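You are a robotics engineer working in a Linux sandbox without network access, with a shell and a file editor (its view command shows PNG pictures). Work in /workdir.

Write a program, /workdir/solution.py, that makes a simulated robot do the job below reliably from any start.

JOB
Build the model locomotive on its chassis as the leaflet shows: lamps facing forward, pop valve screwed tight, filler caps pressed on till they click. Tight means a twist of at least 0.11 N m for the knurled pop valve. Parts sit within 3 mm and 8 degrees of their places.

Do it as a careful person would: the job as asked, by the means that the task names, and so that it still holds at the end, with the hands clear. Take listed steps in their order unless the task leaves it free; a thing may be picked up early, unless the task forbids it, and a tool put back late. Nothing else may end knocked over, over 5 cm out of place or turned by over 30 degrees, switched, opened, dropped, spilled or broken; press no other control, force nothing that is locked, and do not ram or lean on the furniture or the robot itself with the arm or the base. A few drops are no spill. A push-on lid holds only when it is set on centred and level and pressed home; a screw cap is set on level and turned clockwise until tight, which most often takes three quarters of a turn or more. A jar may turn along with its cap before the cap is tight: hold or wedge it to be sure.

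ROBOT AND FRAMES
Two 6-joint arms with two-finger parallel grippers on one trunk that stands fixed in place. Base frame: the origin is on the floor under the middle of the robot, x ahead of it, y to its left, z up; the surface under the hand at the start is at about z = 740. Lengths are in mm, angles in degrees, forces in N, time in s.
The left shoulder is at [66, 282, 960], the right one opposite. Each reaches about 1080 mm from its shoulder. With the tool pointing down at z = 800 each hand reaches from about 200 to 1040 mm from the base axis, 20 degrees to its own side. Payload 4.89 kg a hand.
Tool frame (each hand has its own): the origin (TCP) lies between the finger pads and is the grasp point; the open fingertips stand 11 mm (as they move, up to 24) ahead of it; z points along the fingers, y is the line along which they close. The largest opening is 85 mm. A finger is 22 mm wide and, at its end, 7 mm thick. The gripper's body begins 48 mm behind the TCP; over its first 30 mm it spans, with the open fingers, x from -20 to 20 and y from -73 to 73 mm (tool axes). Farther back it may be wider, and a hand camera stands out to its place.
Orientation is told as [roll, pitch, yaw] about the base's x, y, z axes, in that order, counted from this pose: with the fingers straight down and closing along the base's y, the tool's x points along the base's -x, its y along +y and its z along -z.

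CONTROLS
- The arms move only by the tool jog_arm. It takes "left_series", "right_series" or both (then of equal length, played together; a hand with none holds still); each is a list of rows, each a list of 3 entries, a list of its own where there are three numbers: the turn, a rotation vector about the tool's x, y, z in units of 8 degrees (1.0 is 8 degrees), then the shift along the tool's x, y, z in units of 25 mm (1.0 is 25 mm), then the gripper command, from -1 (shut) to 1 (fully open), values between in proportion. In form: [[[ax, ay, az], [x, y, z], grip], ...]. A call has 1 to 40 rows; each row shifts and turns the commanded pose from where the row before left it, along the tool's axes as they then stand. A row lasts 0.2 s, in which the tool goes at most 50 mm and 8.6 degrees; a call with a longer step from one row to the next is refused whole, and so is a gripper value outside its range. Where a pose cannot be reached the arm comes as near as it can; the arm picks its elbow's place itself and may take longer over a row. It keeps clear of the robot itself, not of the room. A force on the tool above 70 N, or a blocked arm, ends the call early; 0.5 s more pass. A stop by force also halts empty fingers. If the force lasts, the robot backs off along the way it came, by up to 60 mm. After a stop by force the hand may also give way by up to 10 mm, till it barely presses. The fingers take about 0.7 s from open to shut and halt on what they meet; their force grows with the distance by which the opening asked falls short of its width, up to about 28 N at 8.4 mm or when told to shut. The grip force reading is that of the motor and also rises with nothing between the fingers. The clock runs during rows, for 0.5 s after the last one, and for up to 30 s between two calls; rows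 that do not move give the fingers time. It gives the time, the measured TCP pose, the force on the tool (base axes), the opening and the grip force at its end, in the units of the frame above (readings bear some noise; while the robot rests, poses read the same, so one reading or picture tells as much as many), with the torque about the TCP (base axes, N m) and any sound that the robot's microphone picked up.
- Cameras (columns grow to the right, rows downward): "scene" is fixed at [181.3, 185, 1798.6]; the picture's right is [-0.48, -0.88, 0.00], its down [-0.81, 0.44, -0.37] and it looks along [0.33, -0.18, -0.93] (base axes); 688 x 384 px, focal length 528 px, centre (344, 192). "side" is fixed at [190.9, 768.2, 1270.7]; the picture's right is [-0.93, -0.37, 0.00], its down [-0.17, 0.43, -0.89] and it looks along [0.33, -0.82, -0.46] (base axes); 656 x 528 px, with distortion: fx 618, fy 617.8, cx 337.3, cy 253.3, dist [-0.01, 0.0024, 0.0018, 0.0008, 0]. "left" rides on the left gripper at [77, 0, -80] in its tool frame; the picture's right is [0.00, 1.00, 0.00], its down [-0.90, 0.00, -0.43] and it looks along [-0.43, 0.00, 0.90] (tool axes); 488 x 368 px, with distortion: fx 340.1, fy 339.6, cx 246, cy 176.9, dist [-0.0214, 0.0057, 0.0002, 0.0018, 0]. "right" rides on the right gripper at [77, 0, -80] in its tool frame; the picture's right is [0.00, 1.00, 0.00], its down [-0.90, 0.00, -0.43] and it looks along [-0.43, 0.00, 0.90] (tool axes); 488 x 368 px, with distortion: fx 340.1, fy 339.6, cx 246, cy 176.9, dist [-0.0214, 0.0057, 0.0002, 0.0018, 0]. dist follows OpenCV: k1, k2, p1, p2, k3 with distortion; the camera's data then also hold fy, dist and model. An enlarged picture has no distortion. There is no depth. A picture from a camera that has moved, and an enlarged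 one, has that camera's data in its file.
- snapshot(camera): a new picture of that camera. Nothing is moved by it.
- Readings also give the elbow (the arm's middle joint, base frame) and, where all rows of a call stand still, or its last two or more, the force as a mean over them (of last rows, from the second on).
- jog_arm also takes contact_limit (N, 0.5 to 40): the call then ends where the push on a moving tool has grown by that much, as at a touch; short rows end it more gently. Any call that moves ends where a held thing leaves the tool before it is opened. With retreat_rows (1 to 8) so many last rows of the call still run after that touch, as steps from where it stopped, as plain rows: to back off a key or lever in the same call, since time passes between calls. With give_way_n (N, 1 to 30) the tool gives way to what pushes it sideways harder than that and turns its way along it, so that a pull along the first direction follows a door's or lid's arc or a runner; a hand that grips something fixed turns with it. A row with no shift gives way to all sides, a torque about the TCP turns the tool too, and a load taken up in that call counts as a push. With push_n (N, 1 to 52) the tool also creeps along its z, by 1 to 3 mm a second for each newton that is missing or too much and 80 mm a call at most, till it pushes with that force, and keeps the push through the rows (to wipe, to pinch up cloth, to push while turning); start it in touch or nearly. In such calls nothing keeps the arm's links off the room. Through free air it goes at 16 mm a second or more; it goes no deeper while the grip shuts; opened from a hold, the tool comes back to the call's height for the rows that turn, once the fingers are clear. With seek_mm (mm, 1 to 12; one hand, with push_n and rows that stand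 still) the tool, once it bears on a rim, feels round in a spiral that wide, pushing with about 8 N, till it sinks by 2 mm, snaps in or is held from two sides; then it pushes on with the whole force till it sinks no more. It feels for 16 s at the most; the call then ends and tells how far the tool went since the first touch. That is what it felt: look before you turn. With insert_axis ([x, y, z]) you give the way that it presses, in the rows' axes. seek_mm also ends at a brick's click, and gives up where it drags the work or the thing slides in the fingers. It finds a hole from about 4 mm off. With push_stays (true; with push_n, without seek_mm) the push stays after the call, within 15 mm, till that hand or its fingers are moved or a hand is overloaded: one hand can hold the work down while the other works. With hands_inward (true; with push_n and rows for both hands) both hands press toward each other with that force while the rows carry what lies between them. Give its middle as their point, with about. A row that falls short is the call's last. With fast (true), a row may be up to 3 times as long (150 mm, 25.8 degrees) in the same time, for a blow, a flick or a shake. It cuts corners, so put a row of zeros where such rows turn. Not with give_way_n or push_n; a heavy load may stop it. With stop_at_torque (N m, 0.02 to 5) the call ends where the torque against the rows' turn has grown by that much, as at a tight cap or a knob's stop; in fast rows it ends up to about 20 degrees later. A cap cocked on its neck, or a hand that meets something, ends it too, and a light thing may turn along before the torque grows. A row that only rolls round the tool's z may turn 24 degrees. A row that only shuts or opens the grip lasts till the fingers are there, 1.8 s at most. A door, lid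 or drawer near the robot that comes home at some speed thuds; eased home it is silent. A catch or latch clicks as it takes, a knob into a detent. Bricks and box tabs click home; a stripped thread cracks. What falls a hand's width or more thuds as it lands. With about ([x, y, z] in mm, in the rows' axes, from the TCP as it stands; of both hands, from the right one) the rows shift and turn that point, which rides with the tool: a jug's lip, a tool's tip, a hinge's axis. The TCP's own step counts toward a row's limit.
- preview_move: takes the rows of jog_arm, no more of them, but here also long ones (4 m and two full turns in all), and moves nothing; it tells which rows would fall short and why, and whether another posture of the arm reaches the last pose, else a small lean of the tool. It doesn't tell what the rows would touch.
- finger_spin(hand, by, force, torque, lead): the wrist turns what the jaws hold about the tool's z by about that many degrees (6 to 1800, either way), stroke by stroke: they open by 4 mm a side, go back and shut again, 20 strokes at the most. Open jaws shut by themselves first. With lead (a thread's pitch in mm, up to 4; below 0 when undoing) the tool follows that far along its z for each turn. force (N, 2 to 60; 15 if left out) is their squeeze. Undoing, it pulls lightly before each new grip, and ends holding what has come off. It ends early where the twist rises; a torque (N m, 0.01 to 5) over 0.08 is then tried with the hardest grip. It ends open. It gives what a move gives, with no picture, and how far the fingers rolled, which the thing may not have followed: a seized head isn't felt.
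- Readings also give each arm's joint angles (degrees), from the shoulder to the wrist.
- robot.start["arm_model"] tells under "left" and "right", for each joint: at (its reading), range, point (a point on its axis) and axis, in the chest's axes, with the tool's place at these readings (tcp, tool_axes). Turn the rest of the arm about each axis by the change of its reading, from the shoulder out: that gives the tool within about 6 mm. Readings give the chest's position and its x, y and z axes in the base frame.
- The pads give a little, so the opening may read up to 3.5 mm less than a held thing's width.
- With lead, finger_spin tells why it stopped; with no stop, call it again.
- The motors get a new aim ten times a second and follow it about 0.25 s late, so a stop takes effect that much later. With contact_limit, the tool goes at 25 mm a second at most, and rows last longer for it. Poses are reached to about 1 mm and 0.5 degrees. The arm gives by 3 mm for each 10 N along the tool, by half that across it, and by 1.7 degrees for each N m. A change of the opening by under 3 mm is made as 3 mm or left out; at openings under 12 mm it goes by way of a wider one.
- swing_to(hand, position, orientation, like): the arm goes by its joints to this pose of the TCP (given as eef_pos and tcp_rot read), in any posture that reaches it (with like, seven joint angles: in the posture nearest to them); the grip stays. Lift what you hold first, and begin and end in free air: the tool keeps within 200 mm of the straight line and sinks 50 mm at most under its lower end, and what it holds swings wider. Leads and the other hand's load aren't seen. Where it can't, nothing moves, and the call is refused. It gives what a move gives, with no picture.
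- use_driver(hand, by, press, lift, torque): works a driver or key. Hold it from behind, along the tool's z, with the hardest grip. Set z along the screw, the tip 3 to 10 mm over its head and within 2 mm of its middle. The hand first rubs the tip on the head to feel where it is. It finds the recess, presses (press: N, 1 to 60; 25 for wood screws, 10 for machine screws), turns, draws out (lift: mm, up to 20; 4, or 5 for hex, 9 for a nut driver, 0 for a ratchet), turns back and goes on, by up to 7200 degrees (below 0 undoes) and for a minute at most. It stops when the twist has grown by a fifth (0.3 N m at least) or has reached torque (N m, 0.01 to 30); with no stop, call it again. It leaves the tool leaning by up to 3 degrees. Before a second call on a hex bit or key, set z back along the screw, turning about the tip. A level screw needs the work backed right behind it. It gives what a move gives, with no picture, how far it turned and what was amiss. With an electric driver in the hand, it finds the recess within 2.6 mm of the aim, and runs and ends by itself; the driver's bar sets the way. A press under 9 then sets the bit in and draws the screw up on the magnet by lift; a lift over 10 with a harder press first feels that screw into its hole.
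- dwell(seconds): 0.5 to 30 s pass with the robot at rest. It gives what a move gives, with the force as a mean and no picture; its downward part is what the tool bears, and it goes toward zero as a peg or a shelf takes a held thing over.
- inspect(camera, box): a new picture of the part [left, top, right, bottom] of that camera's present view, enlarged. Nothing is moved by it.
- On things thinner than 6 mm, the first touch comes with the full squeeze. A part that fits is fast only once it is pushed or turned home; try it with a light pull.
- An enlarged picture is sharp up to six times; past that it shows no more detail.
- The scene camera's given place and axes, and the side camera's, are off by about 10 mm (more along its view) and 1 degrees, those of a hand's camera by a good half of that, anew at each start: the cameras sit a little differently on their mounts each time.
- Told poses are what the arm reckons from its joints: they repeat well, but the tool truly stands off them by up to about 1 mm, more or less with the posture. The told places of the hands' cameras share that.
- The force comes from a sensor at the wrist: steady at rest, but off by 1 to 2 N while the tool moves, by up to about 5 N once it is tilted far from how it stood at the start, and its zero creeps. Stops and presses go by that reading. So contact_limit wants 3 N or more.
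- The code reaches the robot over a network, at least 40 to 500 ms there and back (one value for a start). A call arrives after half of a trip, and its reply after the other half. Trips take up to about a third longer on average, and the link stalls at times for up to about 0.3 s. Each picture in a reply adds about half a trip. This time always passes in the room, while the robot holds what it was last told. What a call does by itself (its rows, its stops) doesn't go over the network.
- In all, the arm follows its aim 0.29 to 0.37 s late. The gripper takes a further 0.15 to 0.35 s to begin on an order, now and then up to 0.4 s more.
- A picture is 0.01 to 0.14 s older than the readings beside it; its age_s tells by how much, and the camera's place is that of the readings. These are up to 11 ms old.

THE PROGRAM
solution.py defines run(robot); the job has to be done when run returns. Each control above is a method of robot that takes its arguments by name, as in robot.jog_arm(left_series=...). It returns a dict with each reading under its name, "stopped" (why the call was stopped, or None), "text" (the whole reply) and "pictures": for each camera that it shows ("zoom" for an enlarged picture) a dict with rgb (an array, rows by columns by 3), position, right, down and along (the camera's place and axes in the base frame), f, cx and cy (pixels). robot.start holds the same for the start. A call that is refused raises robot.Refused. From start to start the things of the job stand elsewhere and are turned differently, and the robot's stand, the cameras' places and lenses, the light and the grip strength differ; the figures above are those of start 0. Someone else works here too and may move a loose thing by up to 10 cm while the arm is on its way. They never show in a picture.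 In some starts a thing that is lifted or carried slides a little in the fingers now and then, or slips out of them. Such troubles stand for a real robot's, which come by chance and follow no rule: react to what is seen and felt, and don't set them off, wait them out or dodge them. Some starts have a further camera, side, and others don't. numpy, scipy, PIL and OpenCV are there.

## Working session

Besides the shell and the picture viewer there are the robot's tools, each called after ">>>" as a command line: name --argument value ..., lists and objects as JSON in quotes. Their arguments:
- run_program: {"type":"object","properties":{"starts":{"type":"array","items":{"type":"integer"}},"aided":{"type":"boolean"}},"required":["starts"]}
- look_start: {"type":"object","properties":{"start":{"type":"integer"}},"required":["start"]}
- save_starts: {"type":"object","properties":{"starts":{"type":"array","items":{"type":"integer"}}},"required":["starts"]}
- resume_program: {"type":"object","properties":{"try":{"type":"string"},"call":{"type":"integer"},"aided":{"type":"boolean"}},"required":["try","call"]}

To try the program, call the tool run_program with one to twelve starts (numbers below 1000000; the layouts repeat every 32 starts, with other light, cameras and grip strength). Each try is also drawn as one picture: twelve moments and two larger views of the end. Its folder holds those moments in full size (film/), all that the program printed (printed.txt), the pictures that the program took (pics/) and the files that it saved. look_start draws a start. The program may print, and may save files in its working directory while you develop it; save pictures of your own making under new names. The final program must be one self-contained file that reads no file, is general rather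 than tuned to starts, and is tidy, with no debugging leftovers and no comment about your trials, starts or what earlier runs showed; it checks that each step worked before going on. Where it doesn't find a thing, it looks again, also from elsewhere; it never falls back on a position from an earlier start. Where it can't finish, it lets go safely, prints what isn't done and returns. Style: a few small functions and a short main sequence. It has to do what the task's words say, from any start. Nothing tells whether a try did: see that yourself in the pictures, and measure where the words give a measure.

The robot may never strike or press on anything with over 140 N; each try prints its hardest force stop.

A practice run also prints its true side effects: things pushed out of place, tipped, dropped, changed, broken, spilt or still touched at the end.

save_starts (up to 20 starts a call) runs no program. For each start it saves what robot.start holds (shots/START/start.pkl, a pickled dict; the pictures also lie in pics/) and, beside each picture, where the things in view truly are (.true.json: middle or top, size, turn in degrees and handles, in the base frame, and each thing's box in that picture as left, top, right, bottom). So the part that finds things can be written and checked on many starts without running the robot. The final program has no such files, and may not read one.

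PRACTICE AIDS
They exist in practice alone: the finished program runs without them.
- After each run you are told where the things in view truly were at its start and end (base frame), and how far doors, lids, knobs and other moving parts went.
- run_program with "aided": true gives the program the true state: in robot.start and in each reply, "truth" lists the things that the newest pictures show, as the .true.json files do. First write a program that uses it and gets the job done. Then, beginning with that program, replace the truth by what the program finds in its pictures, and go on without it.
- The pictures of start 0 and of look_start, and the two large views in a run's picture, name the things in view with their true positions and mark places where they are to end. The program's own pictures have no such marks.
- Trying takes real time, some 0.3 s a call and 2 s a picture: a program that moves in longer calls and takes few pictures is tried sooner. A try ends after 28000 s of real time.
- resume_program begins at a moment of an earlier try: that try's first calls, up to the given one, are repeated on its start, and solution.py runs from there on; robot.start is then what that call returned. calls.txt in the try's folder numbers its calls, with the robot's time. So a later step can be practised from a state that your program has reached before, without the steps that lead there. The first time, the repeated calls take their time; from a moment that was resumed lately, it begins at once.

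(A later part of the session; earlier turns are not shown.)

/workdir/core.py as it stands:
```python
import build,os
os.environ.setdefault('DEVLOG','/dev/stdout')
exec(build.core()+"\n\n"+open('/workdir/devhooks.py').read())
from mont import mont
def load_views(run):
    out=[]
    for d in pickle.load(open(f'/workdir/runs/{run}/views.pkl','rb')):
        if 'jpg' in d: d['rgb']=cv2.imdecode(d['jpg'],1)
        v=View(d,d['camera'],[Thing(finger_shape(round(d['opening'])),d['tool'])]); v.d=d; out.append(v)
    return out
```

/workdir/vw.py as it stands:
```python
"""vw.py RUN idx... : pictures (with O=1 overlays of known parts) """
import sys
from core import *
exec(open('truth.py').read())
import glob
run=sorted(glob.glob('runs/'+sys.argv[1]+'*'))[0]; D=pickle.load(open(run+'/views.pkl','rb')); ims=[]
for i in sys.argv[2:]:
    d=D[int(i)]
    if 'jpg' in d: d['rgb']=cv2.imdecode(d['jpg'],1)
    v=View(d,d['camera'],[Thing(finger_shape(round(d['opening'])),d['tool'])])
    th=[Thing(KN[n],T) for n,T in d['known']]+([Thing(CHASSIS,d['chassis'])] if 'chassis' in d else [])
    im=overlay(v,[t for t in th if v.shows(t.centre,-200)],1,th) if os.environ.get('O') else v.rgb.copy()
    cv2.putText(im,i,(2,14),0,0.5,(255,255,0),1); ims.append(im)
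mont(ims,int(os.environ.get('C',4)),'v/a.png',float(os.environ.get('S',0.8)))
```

```bash
cd /workdir; W=190 ./L 035_start80 | grep -A75 -m1 "===== gas tank" | grep -v "survey" | cut -c1-190
```

```text
958#499 ===== gas tank
963#505 examined gas tank right 132 0.81 0.93 0.0 [-0.7 -1.1 0. -0.5 0.2 1.9]
964#505 plan right cost 1.01 w 22.0 grip [-0. 0. 31.3] leans [(0.0), (0.0)]
971#511 last look 133 0.86 170 [-0.1 -0. -0. ] [-0.21 -0.15 -0.01]
972#514 gripped gas tank opening 21.7 of 22.0 miss [-0.46 0.36 -0.49 0.16 -0.05 0.45] F [-0.4 0.1 1.8]
974#515 lifted gas tank [-0.4 0.6 0.6] limit 6.54
995#520 in hand 134 0.88 0.88 [-0.07 -0.04 -0. ] [-0.06 -0.34 0. ]
996#521 chassis 135 0.91 89 [0.85 0.1 0. ] [-0.05 0.75 0. 0. -0. -0.12]
999#523 touch [0.16 -0.31 -0.65 -0.06 -0.03 0.01] F [-0.1 0. 2.2] op 21.7
1002#525 ===== gas tank
1008#532 examined gas tank right 137 0.9 0.97 0.0 [-0. 0.1 -0.1 0.2 -0.2 -0.3]
1008#532 in place? gas tank [0.16 -0.01 -0.11] 0.25
1008#532 in place? gas tank [0.16 -0.01 -0.11] 0.25
1008#532 ===== coal bunker
1021#540 examined coal bunker left 139 0.52 0.57 0.0 [-0.3 0.3 -0.2 0.1 0.4 -0. ]
1021#540 plan left cost 1.38 w 7.6 grip [7.2 2.65 101.94] leans [(10.0), (10.0)]
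1027#547 last look 140 0.61 151 [0.02 0.03 -0.07] [-0.1 0.19 0. ]
1029#550 gripped coal bunker opening 8.0 of 7.6 miss [-0.22 -0.04 -0.11 0.02 -0.01 0.33] F [-0.3 -0.2 0.7]
1031#551 lifted coal bunker [-0.4 0.2 -1.8] limit 9.51
1035#555 in hand 141 0.55 0.55 [-0.01 -0.02 0.01] [-0.24 -0.06 -0.21]
1036#556 chassis 142 0.89 155 [-0.27 -0.11 0. ] [0.06 0.56 0. -0. -0. -0.08]
1038#558 touch [0.22 0.25 7.03 0.08 -0.08 -0.24] F [-0.5 -0.3 0.8] op 8.0
1041#559 push [0.22 0.25 7.03 0.08 -0.08 -0.24] F [0.7 -0.5 5. ]
1061#560 < jog_arm {'push_n': 12, 'insert_axis': [-0.17, 0.00, 0.98], 'seek_mm': 4} {'the left tool went since the first touch': [0.1, 0.2, -1.7]} | the left tool went since the first touch:
1061#560 seek [-0.4 0.24 5.55 0.18 0.12 0.53] F [0. -0.1 7.2]
1067#565 in hand 143 0.6 0.6 [0. 0.01 -0.02] [-0.07 0.29 0.08]
1068#566 chassis 144 0.87 156 [0.08 -0.03 0. ] [0.09 0.62 0. 0. -0. -0.09]
1070#568 touch [0.22 0.07 5.54 -0.14 -0.01 0.02] F [-0.4 -0.3 0.6] op 8.0
1073#569 push [0.32 0.17 5.54 -0.14 -0.01 0.02] F [-1.5 0.1 7.7]
1089#570 < jog_arm {'push_n': 12, 'insert_axis': [-0.17, 0.00, 0.98], 'seek_mm': 4} {'the left tool went since the first touch': [0.5, 0.2, -1.7]} | the left tool went since the first touch:
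1089#570 seek [-0.56 1.14 4.07 -0.04 0.29 -1.43] F [-2.9 0.2 7.7]
1092#572 ===== coal bunker
1098#579 chassis anew 145 [0.83 0.83 0.83] [-0.23 -0.67 -0. 0. 0. -0.03] [-0.14 -0.05 0. 0. 0. -0.12]
1105#585 examined coal bunker left 148 0.24 -0.04 0.0 [-2.6 -0.2 0.6 1.4 3.2 1. ]
1114#591 examined coal bunker left 150 0.4 0.46 0.0 [19.5 0.5 1.3 -0.5 8.6 -1.1]
1120#594 examined coal bunker left 151 0.22 0.86 0.0 [146.8 -116.3 -42.6 111.1 46.7 -90.5]
1127#606 moved? cab front 0.4 591
1155#612 examined coal bunker left 161 0.49 0.16 0.0 [1.1 -6.4 2. -31. 4.2 175.8]
1160#615 examined coal bunker left 162 0.67 0.16 0.0 [0.9 0. -0.9 0.1 -5.2 0.1]
1165#618 examined coal bunker left 163 0.67 0.11 0.0 [-0.1 0. 0.1 -0. 0. -0. ]
1170#624 examined coal bunker left 165 0.73 0.09 0.0 [-1. -0.2 -0.5 -0.1 0.2 0.1]
1182#624 as it lies 3.63
1182#624 plan left cost 3.63 w 7.6 grip [7.2 12.63 111.15] leans [(0.0), (0.0)]
1187#629 last look 166 0.79 145 [-0.02 0.01 -0.06] [0.08 -0.64 0.01]
1189#632 gripped coal bunker opening 8.0 of 7.6 miss [-0.58 0.03 -0.01 0.19 0.14 0.07] F [0.1 0.1 0.5]
1191#633 lifted coal bunker [0.1 0.7 -1.9] limit 9.51
1201#637 in hand 167 0.7 0.7 [-0.06 -0.01 0. ] [-0.17 0.1 -0.15]
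1204#641 ===== coal bunker
1210#648 examined coal bunker left 169 0.19 0.15 0.0 [-2.2 -2.7 -2.1 -2.1 1.6 0.1]
1216#654 examined coal bunker left 171 0.66 0.81 0.0 [-0.5 0.1 -0.1 0.6 -0.3 0.2]
1217#654 plan left cost 1.43 w 7.6 grip [7.2 -2.65 101.94] leans [(10.0), (10.0)]
1219#659 last look 172 0.8 173 [-0.01 -0.04 -0.01] [0.33 0.13 -0. ]
1222#662 gripped coal bunker opening 8.0 of 7.6 miss [-0.08 -0.5 0.32 0. 0.05 -0.32] F [0.2 -0.4 0.1]
1223#663 lifted coal bunker [-0.2 0. -2. ] limit 10.51
1230#667 in hand 173 0.66 0.66 [0.09 0. 0.03] [0.15 -0.37 -0. ]
1231#668 chassis 174 0.61 169 [0.63 -0.19 0. ] [0.05 0.59 0. -0. 0. -0.12]
1234#670 touch [0.32 0.68 17.96 0.21 -0.02 -0.24] F [0.5 0.3 -1. ] op 8.0
1234#670 SETBACK something is in the way of the coal bunker 
1242#675 in hand 175 0.71 0.71 [-0. 0.02 -0. ] [0.04 0.12 0.07]
1246#679 ===== coal bunker
1251#686 chassis anew 176 [0.75 0.75 0.75] [0. -0.69 -0. -0. -0. -0. ] [0.06 -0.1 0. -0. 0. -0.12]
1257#692 examined coal bunker left 179 0.17 -0.41 0.0 [-1.7 0.6 -2.7 0.2 0.5 0. ]
1265#698 examined coal bunker left 181 0.72 0.74 0.0 [0.7 -0.6 -0.2 -0.3 -0.6 0.7]
1265#698 plan left cost 1.6 w 7.6 grip [7.2 -2.65 101.94] leans [(10.0), (10.0)]
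1270#703 last look 182 0.75 173 [-0.02 -0.02 0.04] [0.14 -0.43 -0.01]
1272#706 gripped coal bunker opening 8.0 of 7.6 miss [-0.14 0.46 -0.46 -0.05 -0.01 0.04] F [0. 0. 0.2]
1273#707 lifted coal bunker [0.1 -0.2 -2.4] limit 12.51
1280#711 in hand 183 0.78 0.78 [-0.08 -0.02 -0.03] [-0.02 -0.07 -0.19]
1281#712 chassis 184 0.68 152 [-0. 0.16 -0. ] [-0.11 -0.22 0. -0. 0. -0.17]
1283#714 touch [-0.97 0.67 17.73 -0.09 0.31 -0.13] F [0.8 0. -1. ] op 8.0
```

```bash
cd /workdir; export OMP_NUM_THREADS=1 OPENBLAS_NUM_THREADS=1 DEVLOG=/tmp/x.log; grep -E "coal bunker" runs/035_start80/log.txt | grep survey | head -8 | cut -c1-150; O=1 S=0.85 C=3 python3 vw.py 035_start80 138 139 140 141 142 147 148 149 150
```

```text
[ 123  148 #90]   survey 0.66 coal bunker 0.32 0.42 [-351.   69.  -69.    8.   -7.   84.]
[ 231  148 #90]   survey 0.55 coal bunker 0.31 0.63 [-222.  -38.  -65.    5.   -6.    2.]
[ 278  148 #90]   survey 0 coal bunker 0.35 0.64 [-225.  -45.  -71.    0.   -2.   -0.]
[1131 1370 #606]   survey 0.66 coal bunker 0.42 0.92 [-305.  -52.  -68.  -26.  -10.  176.]
[1136 1370 #606]   survey 0.55 coal bunker 0.46 0.92 [-306.  -52.  -71.   23.   -2. -178.]
[1144 1370 #606]   survey 0 coal bunker 0.47 0.92 [-306.  -51.  -72.   23.   -4. -177.]
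[1592 2109 #965]   survey 0.66 coal bunker 0.83 0.83 [320.  60. -71.   1.  -0.  90.]
```

View /workdir/v/a.png

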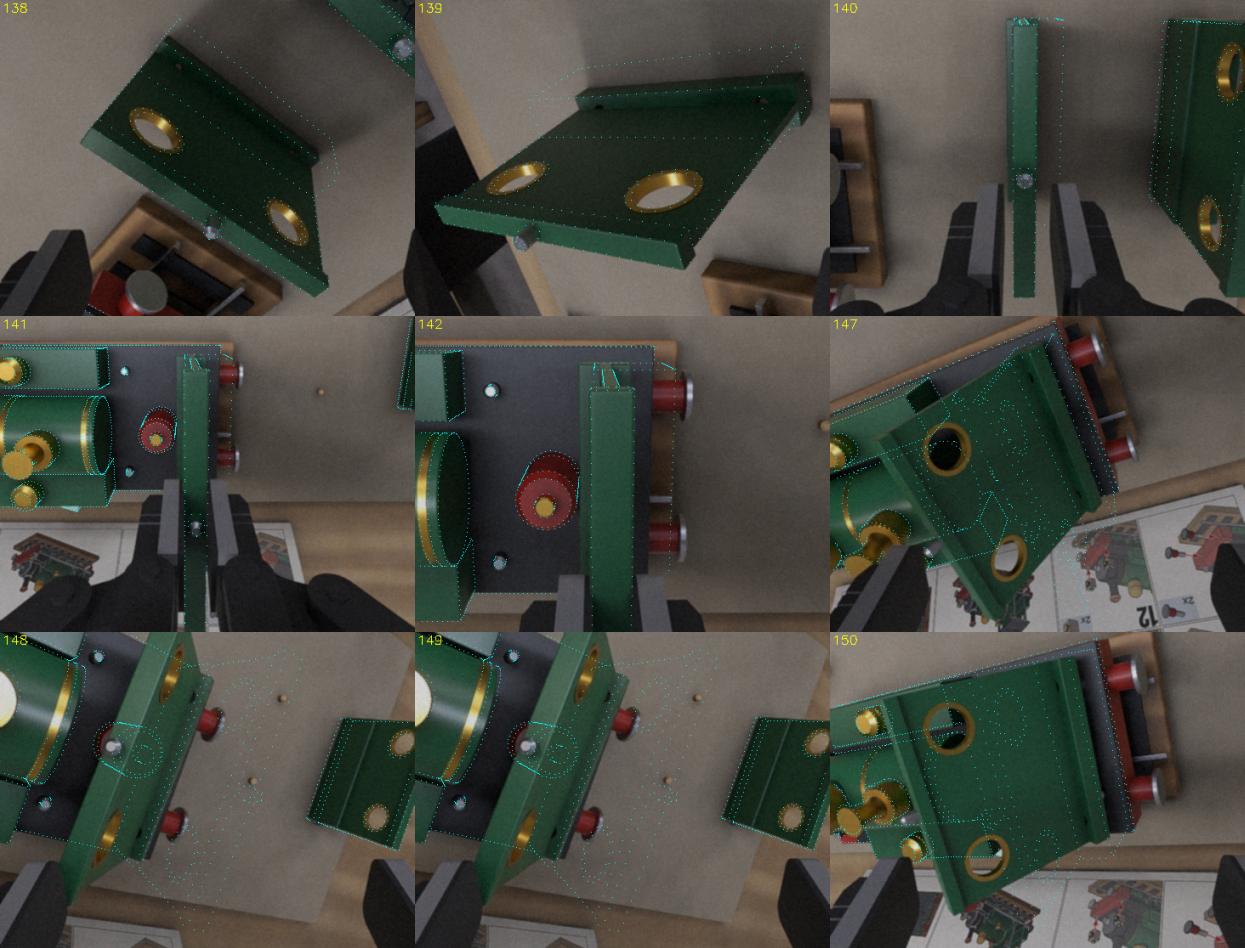

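```bash
cd /workdir; export OMP_NUM_THREADS=1 OPENBLAS_NUM_THREADS=1 DEVLOG=/tmp/x.log; sed -n 1,200p runs/035_start80/log.txt | grep -E "survey|examined" | awk '/=====/{exit} {print}' | head -48 | cut -c1-130; cat src/35_colours.py | sed -n 1,168p
```

```text
[ 115  148 #90]   survey 0.66 boiler 0.64 0.84 [-355.   62.  -72.    0.    0.   -5.]
[ 123  148 #90]   survey 0.66 coal bunker 0.32 0.42 [-351.   69.  -69.    8.   -7.   84.]
[ 130  148 #90]   survey 0.66 cab front 0.55 0.82 [-223.  -46.  -71.    0.   -0. -180.]
[ 134  148 #90]   survey 0.66 cab roof 0.77 0.75 [ 380. -142.  -72.   -7.    7.  -86.]
[ 140  148 #90]   survey 0.66 side tank 0.77 0.97 [-133. -124.  -70.    1.    0.   80.]
[ 145  148 #90]   survey 0.66 side tank 0.75 0.94 [-398.  -37.  -76.    0.   -6.  -15.]
[ 156  148 #90]   survey 0.66 smokebox 0.66 0.62 [195.  21. -72.   1.   0. -10.]
[ 159  148 #90]   survey 0.66 smokebox door 0.67 0.41 [ 236. -108.  -53.  -49.  -39. -106.]
[ 165  148 #90]   survey 0.66 gas tank 0.59 0.63 [202.  89. -72.   1.   1.   8.]
[ 170  148 #90]   survey 0.66 dome 0.63 0.92 [ 264.   72.  -72.    2.   -4. -158.]
[ 177  148 #90]   survey 0.66 chimney 0.3 0.51 [ 183.   13.  -41. -134.  -45.  -79.]
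[ 182  148 #90]   survey 0.66 pop valve 0.74 0.9 [ 44. -81. -62.  79. -62.  82.]
[ 187  148 #90]   survey 0.66 buffer 0.7 0.55 [ -68. -163.  -64.   77.   16.   12.]
[ 192  148 #90]   survey 0.66 buffer 0.71 0.46 [  78. -140.  -65.   31. -107.  136.]
[ 200  148 #90]   survey 0.66 lamp 0.64 0.36 [160. -94. -72.   2.  -2. 171.]
[ 205  148 #90]   survey 0.66 filler cap 0.77 0.91 [-28. -94. -72.   3.   3.  30.]
[ 210  148 #90]   survey 0.66 filler cap 0.43 0.96 [260.  67. -72.  -1.  -0.  75.]
[ 222  148 #90]   survey 0.55 boiler 0.64 0.86 [-355.   61.  -72.    0.   -1.   -6.]
[ 231  148 #90]   survey 0.55 coal bunker 0.31 0.63 [-222.  -38.  -65.    5.   -6.    2.]
[ 238  148 #90]   survey 0.55 cab front 0.55 0.82 [-223.  -46.  -71.    0.   -0. -180.]
[ 248  148 #90]   survey 0.55 smokebox 0.66 0.62 [195.  21. -72.   1.   0. -10.]
[ 253  148 #90]   survey 0.55 gas tank 0.63 0.78 [202.  89. -72.   1.   0.  73.]
[ 256  148 #90]   survey 0.55 dome 0.63 0.92 [ 264.   72.  -72.    2.   -4. -158.]
[ 258  148 #90]   survey 0.55 chimney 0.93 0.31 [419. 110. -81.  -0.  -0. 150.]
[ 264  148 #90]   survey 0.55 lamp 0.64 0.36 [160. -94. -72.   2.  -2. 171.]
[ 269  148 #90]   survey 0.55 lamp 0.68 0.75 [  3.  87. -71.  10.  12. 160.]
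[ 272  148 #90]   survey 0.55 filler cap 0.67 0.8 [-83. -95. -70.  -1.   4. -32.]
[ 278  148 #90]   survey 0 coal bunker 0.35 0.64 [-225.  -45.  -71.    0.   -2.   -0.]
[ 287  148 #90]   survey 0 cab front 0.47 0.68 [-307.  -39.  -70.   -8.    0. -180.]
[ 308  197 #98]   examined coal bunker left 45 0.54 0.54 0.0 [-3.3 -0.6 -0.7 -0.   1.8  0.1]
[ 320  208 #104]   examined cab front left 47 0.52 0.61 0.0 [ -4.6   4.8  -1.8   4.4   0.6 179.9]
[ 379  243 #110]   examined side tank left 49 0.91 0.98 1.0 [ 0.5 -0.3 -1.  -0.8  0.3  0.2]
[ 411  292 #135]   examined side tank left 54 0.76 0.99 1.0 [-0.  -0.1 -0.3 -0.3 -0.2 -0.1]
[ 418  304 #141]   examined side tank left 56 0.84 0.91 1.0 [ 0.4  0.8  0.1  0.4 -0.  -0.1]
[ 448  351 #166]   examined side tank left 61 0.86 0.99 1.0 [-0.4 -0.5 -0.2  0.1 -0.  -0.1]
[ 455  361 #172]   examined filler cap left 63 0.84 0.91 0.0 [  0.3  -0.9   0.9  -0.5  -4.2 -89.1]
[ 506  425 #198]   examined filler cap left 68 0.84 0.31 0.0 [-0.   0.2 -0.2  0.2  0.6 -1.2]
[ 521  450 #212]   examined filler cap left 70 0.84 0.4 0.0 [-0.   0.9  0.5  0.3 -0.6 -0.1]
[ 529  462 #218]   examined filler cap left 72 0.86 0.98 0.0 [   0.7    0.5   -1.3    6.     4.7 -179.6]
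[ 563  513 #243]   examined filler cap left 77 0.89 0.52 0.0 [ 0.1  0.  -0.4 -0.1 -0.3  0.5]
[ 578  539 #257]   examined filler cap left 79 0.88 0.42 0.0 [ 0.4  0.3  0.1  0.2 -0.1  1.4]
[ 585  548 #263]   examined boiler left 81 0.78 0.93 0.0 [ 0.1  0.5 -0.2 -0.2  0.7  0.9]
[ 615  596 #288]   examined boiler left 86 0.76 0.8 0.0 [-0.2 -0.   0.1  0.2  0.  -0.2]
[ 624  614 #296]   examined smokebox right 88 0.73 0.17 1.0 [ 0.8 -0.9 -0.  -0.9 -0.2  0.6]
[ 651  670 #321]   examined smokebox right 93 0.79 0.27 1.0 [-0.9  0.1 -0.2  0.2  0.4 -0.2]
[ 656  680 #327]   examined chimney right 95 0.8 0.36 0.0 [ 0.4  0.3  0.6  0.1 -0.5  0.8]
[ 683  731 #353]   examined chimney right 100 0.81 0.41 0.0 [ 0.1 -0.2 -0.   0.   0.   0. ]
[ 689  739 #359]   examined dome right 102 0.85 0.98 0.0 [-0.   0.8  0.4 -4.2  0.7 53.4]
# ---------------------------------------------------------------- finding parts by their colours
# A shade is (brightness, red over green, green over blue) in logarithms, counted from the mat's.

PALETTE = [(MAT, (0, 0, 0), (0.11, 0.014, 0.016)), (MAT, (-0.35, 0, 0), (0.25, 0.02, 0.025)),
           (WOOD, (-0.05, 0.085, 0.1), (0.16, 0.025, 0.03)), (WOOD, (-0.5, 0.08, 0.11), (0.3, 0.04, 0.05)),
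           (GREEN, (-0.55, -0.37, 0.15), (0.28, 0.11, 0.06)), (GREEN, (-0.1, -0.25, 0.02), (0.25, 0.07, 0.05)),
           (GREEN, (-0.9, -0.15, 0.1), (0.3, 0.08, 0.08)), (RED, (-0.3, 0.6, -0.06), (0.32, 0.16, 0.06)),
           (BRASS, (-0.3, 0.15, 0.52), (0.35, 0.07, 0.11)), (BRASS, (0.4, 0.05, 0.3), (0.2, 0.05, 0.13)),
           (COPPER, (-0.4, 0.38, 0.26), (0.4, 0.06, 0.06)), (WHITE, (0.38, -0.05, -0.07), (0.16, 0.02, 0.025)),
           (WHITE, (0, -0.035, -0.04), (0.25, 0.02, 0.025)), (BLACK, (-0.5, -0.08, -0.135), (0.25, 0.02, 0.025)),
           (BLACK, (-1.05, -0.05, -0.08), (0.3, 0.03, 0.04)), (SLATE, (-0.25, -0.1, -0.16), (0.3, 0.022, 0.028)),
           (STEEL, (-0.1, -0.07, -0.12), (0.5, 0.03, 0.04)), (STEEL, (-0.25, 0, 0), (0.35, 0.035, 0.045))]
USUAL_SHADE = np.array([next(mean for c, mean, _ in PALETTE if c == colour) for colour in range(MOTLEY)] + [O])
SURE = 2.5                  # the most that one pixel can speak for or against a part


def shades_of(view):
    """The picture's shades at every second pixel."""
    return cv2.blur(view.tones, (3, 3))[::2, ::2] @ np.array([[1 / 3, 1, 0], [1 / 3, -1, 1], [1 / 3, 0, -1]], np.float32)


def likelihoods(shades):
    like = np.full((MOTLEY + 1, *shades.shape[:-1]), -99, np.float32)
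    for colour, mean, spread in PALETTE:
        far = ((shades - np.float32(mean)) ** 2) @ np.float32(spread) ** -2
        like[colour] = np.maximum(like[colour], -3.5 * np.log1p(far / 4) - 0.3 * np.log(spread).sum())
    like[MOTLEY] = like.max(0)
    return like


class Evidence:
    """What a picture shows beyond the things that are known."""

    def __init__(self, view, things, cast=None):
        shades = shades_of(view)
        self.view, self.rows, self.columns = view, *shades.shape[:2]
        pixels = 2 * grid(range(self.rows), range(self.columns))[:, ::-1]
        self.rays = view.rays(pixels)
        self.depths, self.expected = np.full(len(pixels), 1e4), np.full(len(pixels), MOTLEY)
        for thing in (*view.riders, *things):
            self.paint(thing)
        shades = shades.reshape(-1, 3)
        misses = (shades - USUAL_SHADE[self.expected])[np.isin(self.expected, (MAT, WOOD))]
        if cast is not None:
            misses = misses[np.linalg.norm((misses - cast)[:, 1:], axis=1) < 0.05]
        self.cast = np.median(misses, 0) if len(misses) > 1000 or cast is None else cast
        self.like = likelihoods(shades - np.float32(self.cast))
        self.add()

    def covered_by(self, thing):
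        depths, colours = thing.hits(self.view.eye, self.rays)
        pixels = np.flatnonzero(depths < self.depths + 2)
        return pixels, depths[pixels], colours[pixels]

    def paint(self, thing):
        depths, colours = thing.hits(self.view.eye, self.rays)
        nearer = depths < self.depths
        self.depths[nearer], self.expected[nearer] = depths[nearer], colours[nearer]

    def add(self, *things):
        for thing in things:
            self.paint(thing)
        self.to_beat = np.maximum(self.like[self.expected, np.arange(len(self.rays))], self.like[MOTLEY] - SURE)

    def gains(self, colours, pixels):
        return np.maximum(self.like[colours, pixels] - self.to_beat[pixels], -SURE)


def exact_gain(thing, evidence):
    """How much better the pictures are explained with the thing than without it, over what area and in how many."""
    gain, area, seen = 0.0, 0.0, 0.5
    for e in evidence:
        if e.view.shows(thing.centre, -thing.shape.radius * e.view.scale(thing.centre)):
            pixels, _, colours = e.covered_by(thing)
            size = (2 / e.view.scale(thing.centre)) ** 2
            gain, area = gain + size * e.gains(colours, pixels).sum(), area + size * len(pixels)
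            seen += e.view.shows(apply(thing.pose, thing.shape.hull)).mean()
    return gain, area, seen


@lru_cache(maxsize=None)
def probes(kind):
    """Points and colours on the part, directions all round it, and the area that each point shows to each."""
    colours = kind.skin[:, 6].astype(int)
    chances = np.bincount(colours)[colours] ** -0.5
    chances = np.minimum(chances * 200 / chances.sum(), 1)
    picks = np.flatnonzero(np.diff(np.cumsum(np.r_[0, chances]) // 1))
    skin, heights, angles = kind.skin[picks], spaced(-1, 1, 0.01), np.arange(200) * 2.4
    sides = np.c_[np.sqrt(1 - heights ** 2)[:, None] * np.c_[np.cos(angles), np.sin(angles)], heights]
    seen = [~hidden(kind.centre + 400 * side, skin[:, :3], [Thing(kind, pose())]) for side in sides]
    areas = np.maximum(sides @ skin[:, 3:6].T, 0) * seen / chances[picks]
    return skin[:, :3].astype(np.float32), colours[picks], sides, areas.astype(np.float32)


def quick_gains(kind, places, evidence):
    """The same gain, roughly, for a stack of poses."""
    skin, colours, sides, areas = probes(kind)
    centres = places[:, :3, :3] @ kind.centre + places[:, :3, 3]
    total, seen = np.zeros(len(places)), np.full(len(places), 0.5)
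    for e in evidence:
        near = e.view.shows(centres, -kind.radius * e.view.scale(centres)[:, None])
        if near.any():
            local = (inverse(e.view.camera) @ places[near])[:, :3].astype(np.float32)
            points = local[:, :, :3] @ skin.T + local[:, :, 3:]
            u, v = (((e.view.middle[k] + e.view.f * points[:, k] / points[:, 2]) / 2 + 0.5).astype(int) for k in (0, 1))
            inside = (u >= 0) & (u < e.columns) & (v >= 0) & (v < e.rows)
            pixels = (v * e.columns + u) * inside
            shown = areas[(np.einsum("ni,nij->nj", e.view.eye - centres[near], places[near, :3, :3]) @ sides.T).argmax(1)]
            in_front = np.sum(points ** 2, 1) < (e.depths[pixels] + 3) ** 2
            total[near] += np.sum(shown * inside * in_front * e.gains(colours, pixels), 1)
            seen[near] += inside.mean(1)
    return total / seen


def first_guesses(kind, colour, evidence, rng, count):
    """Resting poses at the places where the pictures show the colour unexplained."""
    spots, rays = [], []
    for e in evidence:
        marked = ((e.gains(colour, slice(None)) > 1) & (e.expected != MOTLEY)).astype(np.uint8)
        pixels = np.flatnonzero(cv2.erode(marked.reshape(e.rows, e.columns), np.ones((3, 3))))
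        spots.append(e.view.eye + e.depths[pixels, None] * e.rays[pixels])
        rays.append(e.rays[pixels])
    spots, rays = np.vstack(spots), np.vstack(rays)
    if not len(spots):
        return np.zeros((0, 4, 4))
    _, cells, crowds = np.unique((spots[:, :2] // 30) @ [1, 1000], return_inverse=True, return_counts=True)
    picks = rng.choice(len(spots), count, p=crowds[cells] ** -0.5 / np.sum(crowds ** 0.5))
    rests = kind.rests[rng.integers(len(kind.rests), size=count)]
    heights = rests[:, 2, :3] @ kind.centre + rests[:, 2, 3]
    feet = spots[picks] + rays[picks] * (heights / np.minimum(rays[picks, 2], -0.3))[:, None] - heights[:, None] * Z
    return poses(feet, Rotation.from_rotvec(np.outer(rng.uniform(0, 2 * np.pi, count), Z)).as_matrix()) @ rests


def distinct(kind, places, gains, count, apart):
    """The best of the poses that differ from one another, not all at one spot."""
    marks = ((places @ pose(kind.centre) @ kind.twins.mean(0))[:, :3] / [1.5, 1.5, 1.5, kind.radius]).reshape(-1, 12)
    merits, kept = gains - gains.min() * (gains.max() <= 0) + 1e-6, []
    while merits.max() > 0 and len(kept) < count:
        kept.append(merits.argmax())
        offsets = marks - marks[kept[-1]]
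        merits[np.linalg.norm(offsets[:, 3::4], axis=1) < 1] *= 0.9
        merits[np.linalg.norm(offsets, axis=1) < apart] = 0
    return places[kept]


def climb(kind, places, evidence, floor, rng, spreads):
    """Improves each of the poses by trying others round it."""
    corners = kind.hull[::len(kind.hull) // 40 + 1]
    for spread in spreads:
        steps = rng.normal(size=(len(places), 40, 6)) * spread * [1, 1, 0.4, 0.6, 0.6, 1.3]
        steps[:, 0] = 0
        steps = (steps * (rng.random(steps.shape) < 0.6)).reshape(-1, 6)
        tried = np.repeat(places, 40, axis=0) @ pose(kind.centre)
        tried = poses(tried[:, :3, 3] + kind.radius * steps[:, :3],
                      Rotation.from_rotvec(steps[:, 3:]).as_matrix() @ tried[:, :3, :3]) @ pose(-kind.centre)
        points = corners @ tried[:, :3, :3].transpose(0, 2, 1) + tried[:, None, :3, 3]
        tried[:, 2, 3] += np.maximum((floor(points) - points[..., 2]).max(1) - 1.5, 0)
        gains = quick_gains(kind, tried, evidence).reshape(-1, 40)
        places = tried.reshape(-1, 40, 4, 4)[np.arange(len(places)), gains.argmax(1)]
    return places, gains.max(1)


def refined(kind, places, evidence, floor, rng, count):
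    """The few poses, starting from these, that explain the pictures best."""
    places = distinct(kind, places, quick_gains(kind, places, evidence), 20, 0.5)
    places = distinct(kind, *climb(kind, places, evidence, floor, rng, (0.22, 0.17, 0.13, 0.1)), 2 * count + 1, 0.4)
    return distinct(kind, *climb(kind, places, evidence, floor, rng, np.geomspace(0.1, 0.015, 9)), count, 0.3)
```

```bash
cd /workdir; wc -l src/*.py; cat src/72_finding.py
```

```text
    17 src/00_head.py
   216 src/10_geometry.py
   113 src/20_things.py
   109 src/25_kit.py
   126 src/30_vision.py
   202 src/35_colours.py
    89 src/40_kinematics.py
   116 src/50_hand.py
   262 src/60_moving.py
   126 src/70_looking.py
   223 src/72_finding.py
   282 src/80_gripping.py
   235 src/85_handling.py
   265 src/90_building.py
  2381 total
# ---------------------------------------------------------------- keeping track of the loose parts

LARGEST_FIRST = [BOILER, BUNKER, FRONT, ROOF, TANK, SMOKEBOX, DOOR, GAS, DOME, CHIMNEY, VALVE, BUFFER, LAMP, CAP]
HOLDERS = [(DOOR, at(228.5, -50.5, -44)), (BUFFER, at(193.3, -112.5, -52)), (BUFFER, at(193.3, -162.5, -52))]


@dataclass
class Sighting:
    part: Thing
    support: float          # the share of its edges that the pictures bear out
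    match: float            # how well its colours agree, up to 1
    front: float            # how clearly its badge shows, up to 1; below zero if that side is seen to be blank
    merit: float

    @property
    def likely(self):
        return self.support > (0.45 if self.match > 0.1 else 0.55)

    @property
    def possible(self):
        return self.likely or self.support > 0.34 and self.match > 0.55


def badge_side(part):
    """The direction that the part's badge faces; straight down if it has none."""
    return part.pose[:3, :3] @ part.shape.badge.facing if part.shape.badge else -Z


def badge_seen(part, views, others):
    """From 1 where the part's badge stands out to -1 where it is lacking; 0 if no picture shows that side."""
    verdicts, badge = [], part.shape.badge
    for view in views if badge else ():
        spots = [apply(part.pose, points) for points in (badge.inside, badge.beside)]
        screens = [part, *others, *view.riders]
        spots = [points[view.shows(points) & ~hidden(view.eye, points, screens)] for points in spots]
        if angle_between(view.eye - part.centre, badge_side(part)) < 72 and min(map(len, spots)) > 4:
            inside, beside = (np.median(view.tones[tuple(view.project(points).round().astype(int).T[::-1])], 0)
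                              for points in spots)
            verdicts.append(np.clip(2 * (inside - beside) @ badge.weights - 1, -1, 1))
    return np.mean(verdicts or [0.0])


def sighting(kind, T, evidence, others):
    """Fits a part to the pictures from a first guess and rates the result."""
    centre = apply(T, kind.centre)
    evidence = [e for e in evidence if e.view.shows(centre, -kind.radius * e.view.scale(centre))]
    views = [e.view for e in evidence]
    others = [other for other in others if other.distance(centre[None])[0] < kind.radius + 100]
    part = Thing(kind, fit_edges(kind, T, views, others))
    support, count = edge_support(kind, part.pose, views, others)
    if any(other.shape is kind and np.linalg.norm(other.centre - part.centre) < kind.half.min() for other in others):
        support = 0.0                   # that is the other one of the pair
    gain, area, seen = exact_gain(part, evidence)
    match, spaces = gain / max(area, 1) / SURE, gaps(part.pose, balls_of(kind), others)
    astray = max(spaces.min(), -spaces[balls_of(kind)[:, 2] >= 0].min())       # afloat, or sunk into something
    belief = (0.1 + np.exp(-(max(astray - 1.5, 0) / 5) ** 2)) * (1.0 if part.pose[2, 2] > 0.9 else 0.85)
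    front = badge_seen(part, views, others)
    merit = max(match + 0.2, 0.05) * support ** 2 * belief * 2 ** front * area * count ** 0.5 / seen ** 1.5
    return Sighting(part, support, match, front, merit)


def turned_round(part, evidence, floor, rng):
    """Other ways in which the part might lie at the same place: flipped about its middle, or at rest on any side."""
    kind, foot = part.shape, at(*part.centre[:2], floor(part.centre))
    flips = part.pose @ pose(kind.centre) @ poses(O, Rotation.create_group("O").as_matrix()) @ pose(-kind.centre)
    groups = [flips, *[np.array([pose(foot, turn(Z, yaw)) @ rest for yaw in range(0, 360, 15)]) for rest in kind.rests]]
    gains = [quick_gains(kind, group, evidence) for group in groups]
    enough = 0.6 * max(each.max() for each in gains)
    return [*refined(kind, np.concatenate(groups), evidence, floor, rng, 3),
            *[T for group, each in zip(groups, gains) if each.max() > enough
              for T in distinct(kind, group[each > enough], each[each > enough], 5 if group is flips else 1, 0.5)]]


def locate(bench, kind, evidence, hints=(), without=None, search=True, duds=()):
    """The best sighting of such a part at the hinted places or among what the pictures leave unexplained, or None."""
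    others, rng = bench.things(without), bench.rng
    hints = [*hints, *[bench.frame @ pose(hole, turn(Y, 90)) for owner, hole in HOLDERS if owner is kind]]

    def best_of(places, *rivals):
        return max([*rivals, *[sighting(kind, T, evidence, others) for T in places]], key=lambda s: s.merit)

    def hopeful(places):
        places = np.reshape(places, (-1, 4, 4))
        for dud in duds:
            places = places[np.linalg.norm(places[:, :3, 3] - dud.centre, axis=1) > kind.radius + 30]
        return places

    colours = np.flatnonzero(np.bincount(kind.skin[:, 6].astype(int)) > 0.17 * len(kind.skin)) if search else []
    places = hopeful([*hints, *[T for colour in colours for T in first_guesses(kind, colour, evidence, rng, 2500)]])
    if not len(places):
        return None
    best = best_of([*hopeful(hints), *refined(kind, places, evidence, bench.floor, rng, 3)] if search else hints[:1])
    if search:
        best = best_of(turned_round(best.part, evidence, bench.floor, rng), best)
    if kind.badge:
        best = best_of(best.part.pose @ kind.badge.mixups, best)
    for _ in range(5):
        if best.merit > 0 and best.support < 0.62:
            best = best_of([nudged(best.part.pose, rng.normal(size=6) * [3, 3, 1.5, 4, 4, 4], best.part.centre)], best)
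    return best


def enter_parts(bench, kinds, evidence, hints=()):
    """Adds the missing parts that the pictures show to the loose ones: clear cases first, faint ones after a look."""
    hints, duds, faint = list(hints), list(bench.duds), []
    for needed in (0.66, 0.55, 0, 0, 0, 0, 0):
        for kind in kinds:
            while bench.missing(kind):
                found = locate(bench, kind, evidence, [part.pose for part in hints if part.shape is kind],
                               duds=[part for part in duds if part.shape is kind and not needed])
                LOG("  survey", needed, kind.name, *([found.support, found.match, P6(inverse(bench.frame) @ found.part.pose).round()] if found else []))
                if found and found.possible and found.support < needed:
                    hints.append(found.part)
                elif found and not found.possible and not needed:
                    duds.append(found.part)
                if not found or not found.possible or found.support < needed:
                    break
                bench.loose.append(found.part)
                if found.support < 0.5:
                    faint.append(found.part)
                for each in evidence:
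                    each.add(found.part)
    for part in faint:
        if not examine(bench, part):
            bench.loose.remove(part)


def place_leaflet(bench, evidence):
    """The leaflet stands where it best covers what does not look like the table's top."""
    def cover(T):
        total = 0.0
        for e in evidence:
            pixels = np.flatnonzero(e.expected == WOOD)[::23]
            covered = Thing(LEAFLET, T).hits(e.view.eye, e.rays[pixels])[0] < e.depths[pixels]
            total += np.sum(e.gains(MOTLEY, pixels[covered]) - SURE / 2)
        return total

    T = bench.frame @ LEAFLET_FOOT
    for axis, most, step in ((0, 200, 10), (1, 48, 4), (0, 10, 2)):
        T = max((shifted(T, way * bench.frame[:3, axis]) for way in range(-most, most + 1, step)), key=cover)
    LOG("  leaflet", P6(inverse(bench.frame) @ T))
    bench.leaflet.shape, bench.leaflet.pose = LEAFLET, T
    for e in evidence:
        e.add(bench.leaflet)


def survey(bench):
    """Looks over the whole table, never twice from the same places, and finds all loose parts anew."""
    evidence = []
    for hand in sorted(bench.hands, key=lambda hand: is_parked(hand)):
        for x, y in STATIONS + bench.rng.uniform(-1, 1, (len(STATIONS), 2)) * (50 if bench.loose else 0):
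            spot = apply(bench.frame, at(MIRROR[hand.side][1] * x, y, MAT_TOP + 5))
            views = overlook(bench, call_up(bench, hand), spot, face=bench.frame[:3, :3] @ at(0, y / 500, 1))
            evidence += [Evidence(view, bench.things(bench.leaflet, *bench.loose), hand.cast) for view in views]
    place_leaflet(bench, evidence)
    earlier, bench.loose = bench.loose, []
    enter_parts(bench, LARGEST_FIRST, evidence, earlier)


def has_moved(bench, part, views):
    """Whether the pictures show the part's place plainly and do not bear it out there."""
    others = bench.things(part)
    T = fit_edges(part.shape, part.pose, views, others, (1.2, 0.7, 0.4), leeway(1.5, 2))
    support, count = edge_support(part.shape, T, views, others)
    LOG(*["  moved?", part.shape.name, support, count] * int(count > 0 and support < 0.55))
    return count > 40 and support < 0.5


def look_around(bench, part):
    """Searches for a lost part round the place where it was last known to be, and for those that it may have shifted."""
    if not bench.missing(part.shape):
        return
    spot, views = at(*part.centre[:2], bench.floor(part.centre) + 5), []
    hand = hand_for(bench, spot)
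    for _ in range(2):
        views += overlook(bench, hand, spot, views[:1])
    shifted_too = [other for other in bench.loose if has_moved(bench, other, views)]
    bench.loose = [other for other in bench.loose if other not in shifted_too]
    evidence = [Evidence(view, bench.things(), hand.cast) for view in views]
    sought = [part, *shifted_too]
    enter_parts(bench, [kind for kind in LARGEST_FIRST if any(each.shape is kind for each in sought)], evidence, sought)
    bench.loose += [other for other in shifted_too if bench.missing(other.shape)]


def examine(bench, part, search=True):
    """Looks closely at a part from two sides or more and corrects its pose; tells whether it is there."""
    hand, kind, evidence = hand_for(bench, part.centre), part.shape, []
    for count in range(1, 6):
        face = badge_side(part) if evidence and -0.5 < badge_side(part)[2] < 0.9 else None
        view = next_view(bench, hand, part, [each.view for each in evidence], face=face)
        evidence.append(Evidence(view, bench.things(part), hand.cast))
        if count == 1:
            continue
        found = locate(bench, kind, evidence, [part.pose], part, search)
        LOG("  examined", kind.name, hand.side, view.index, *([found.support, found.match, found.front, P6(inverse(part.pose) @ found.part.pose).round(1)] if found else []))
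        if not found or not found.likely:
            if not found or found.support < 0.25 or count > 2:
                break
            continue
        part.pose = found.part.pose
        whole = [each.view for each in evidence if each.view.shows(apply(part.pose, kind.hull)).all()]
        if len(whole) > 1 and (found.front > 0.3 or badge_side(part)[2] < -0.5 or count > 3):
            return True
    bench.duds += [part] * search
    return False


def find_part(bench, kind, near):
    """The nearest loose part of this kind, just examined."""
    for count in range(8):
        while bench.lost:
            look_around(bench, bench.lost.pop())
        if count == 4:
            bench.duds.clear()
        if bench.missing(kind):
            survey(bench)
        parts = [part for part in bench.loose if part.shape is kind]
        if parts:
            part = min(parts, key=lambda part: np.linalg.norm(part.centre - near))
            if examine(bench, part):
                return part
            bench.lose(part)
    raise DeadEnd(f"no {kind.name} was found")
```

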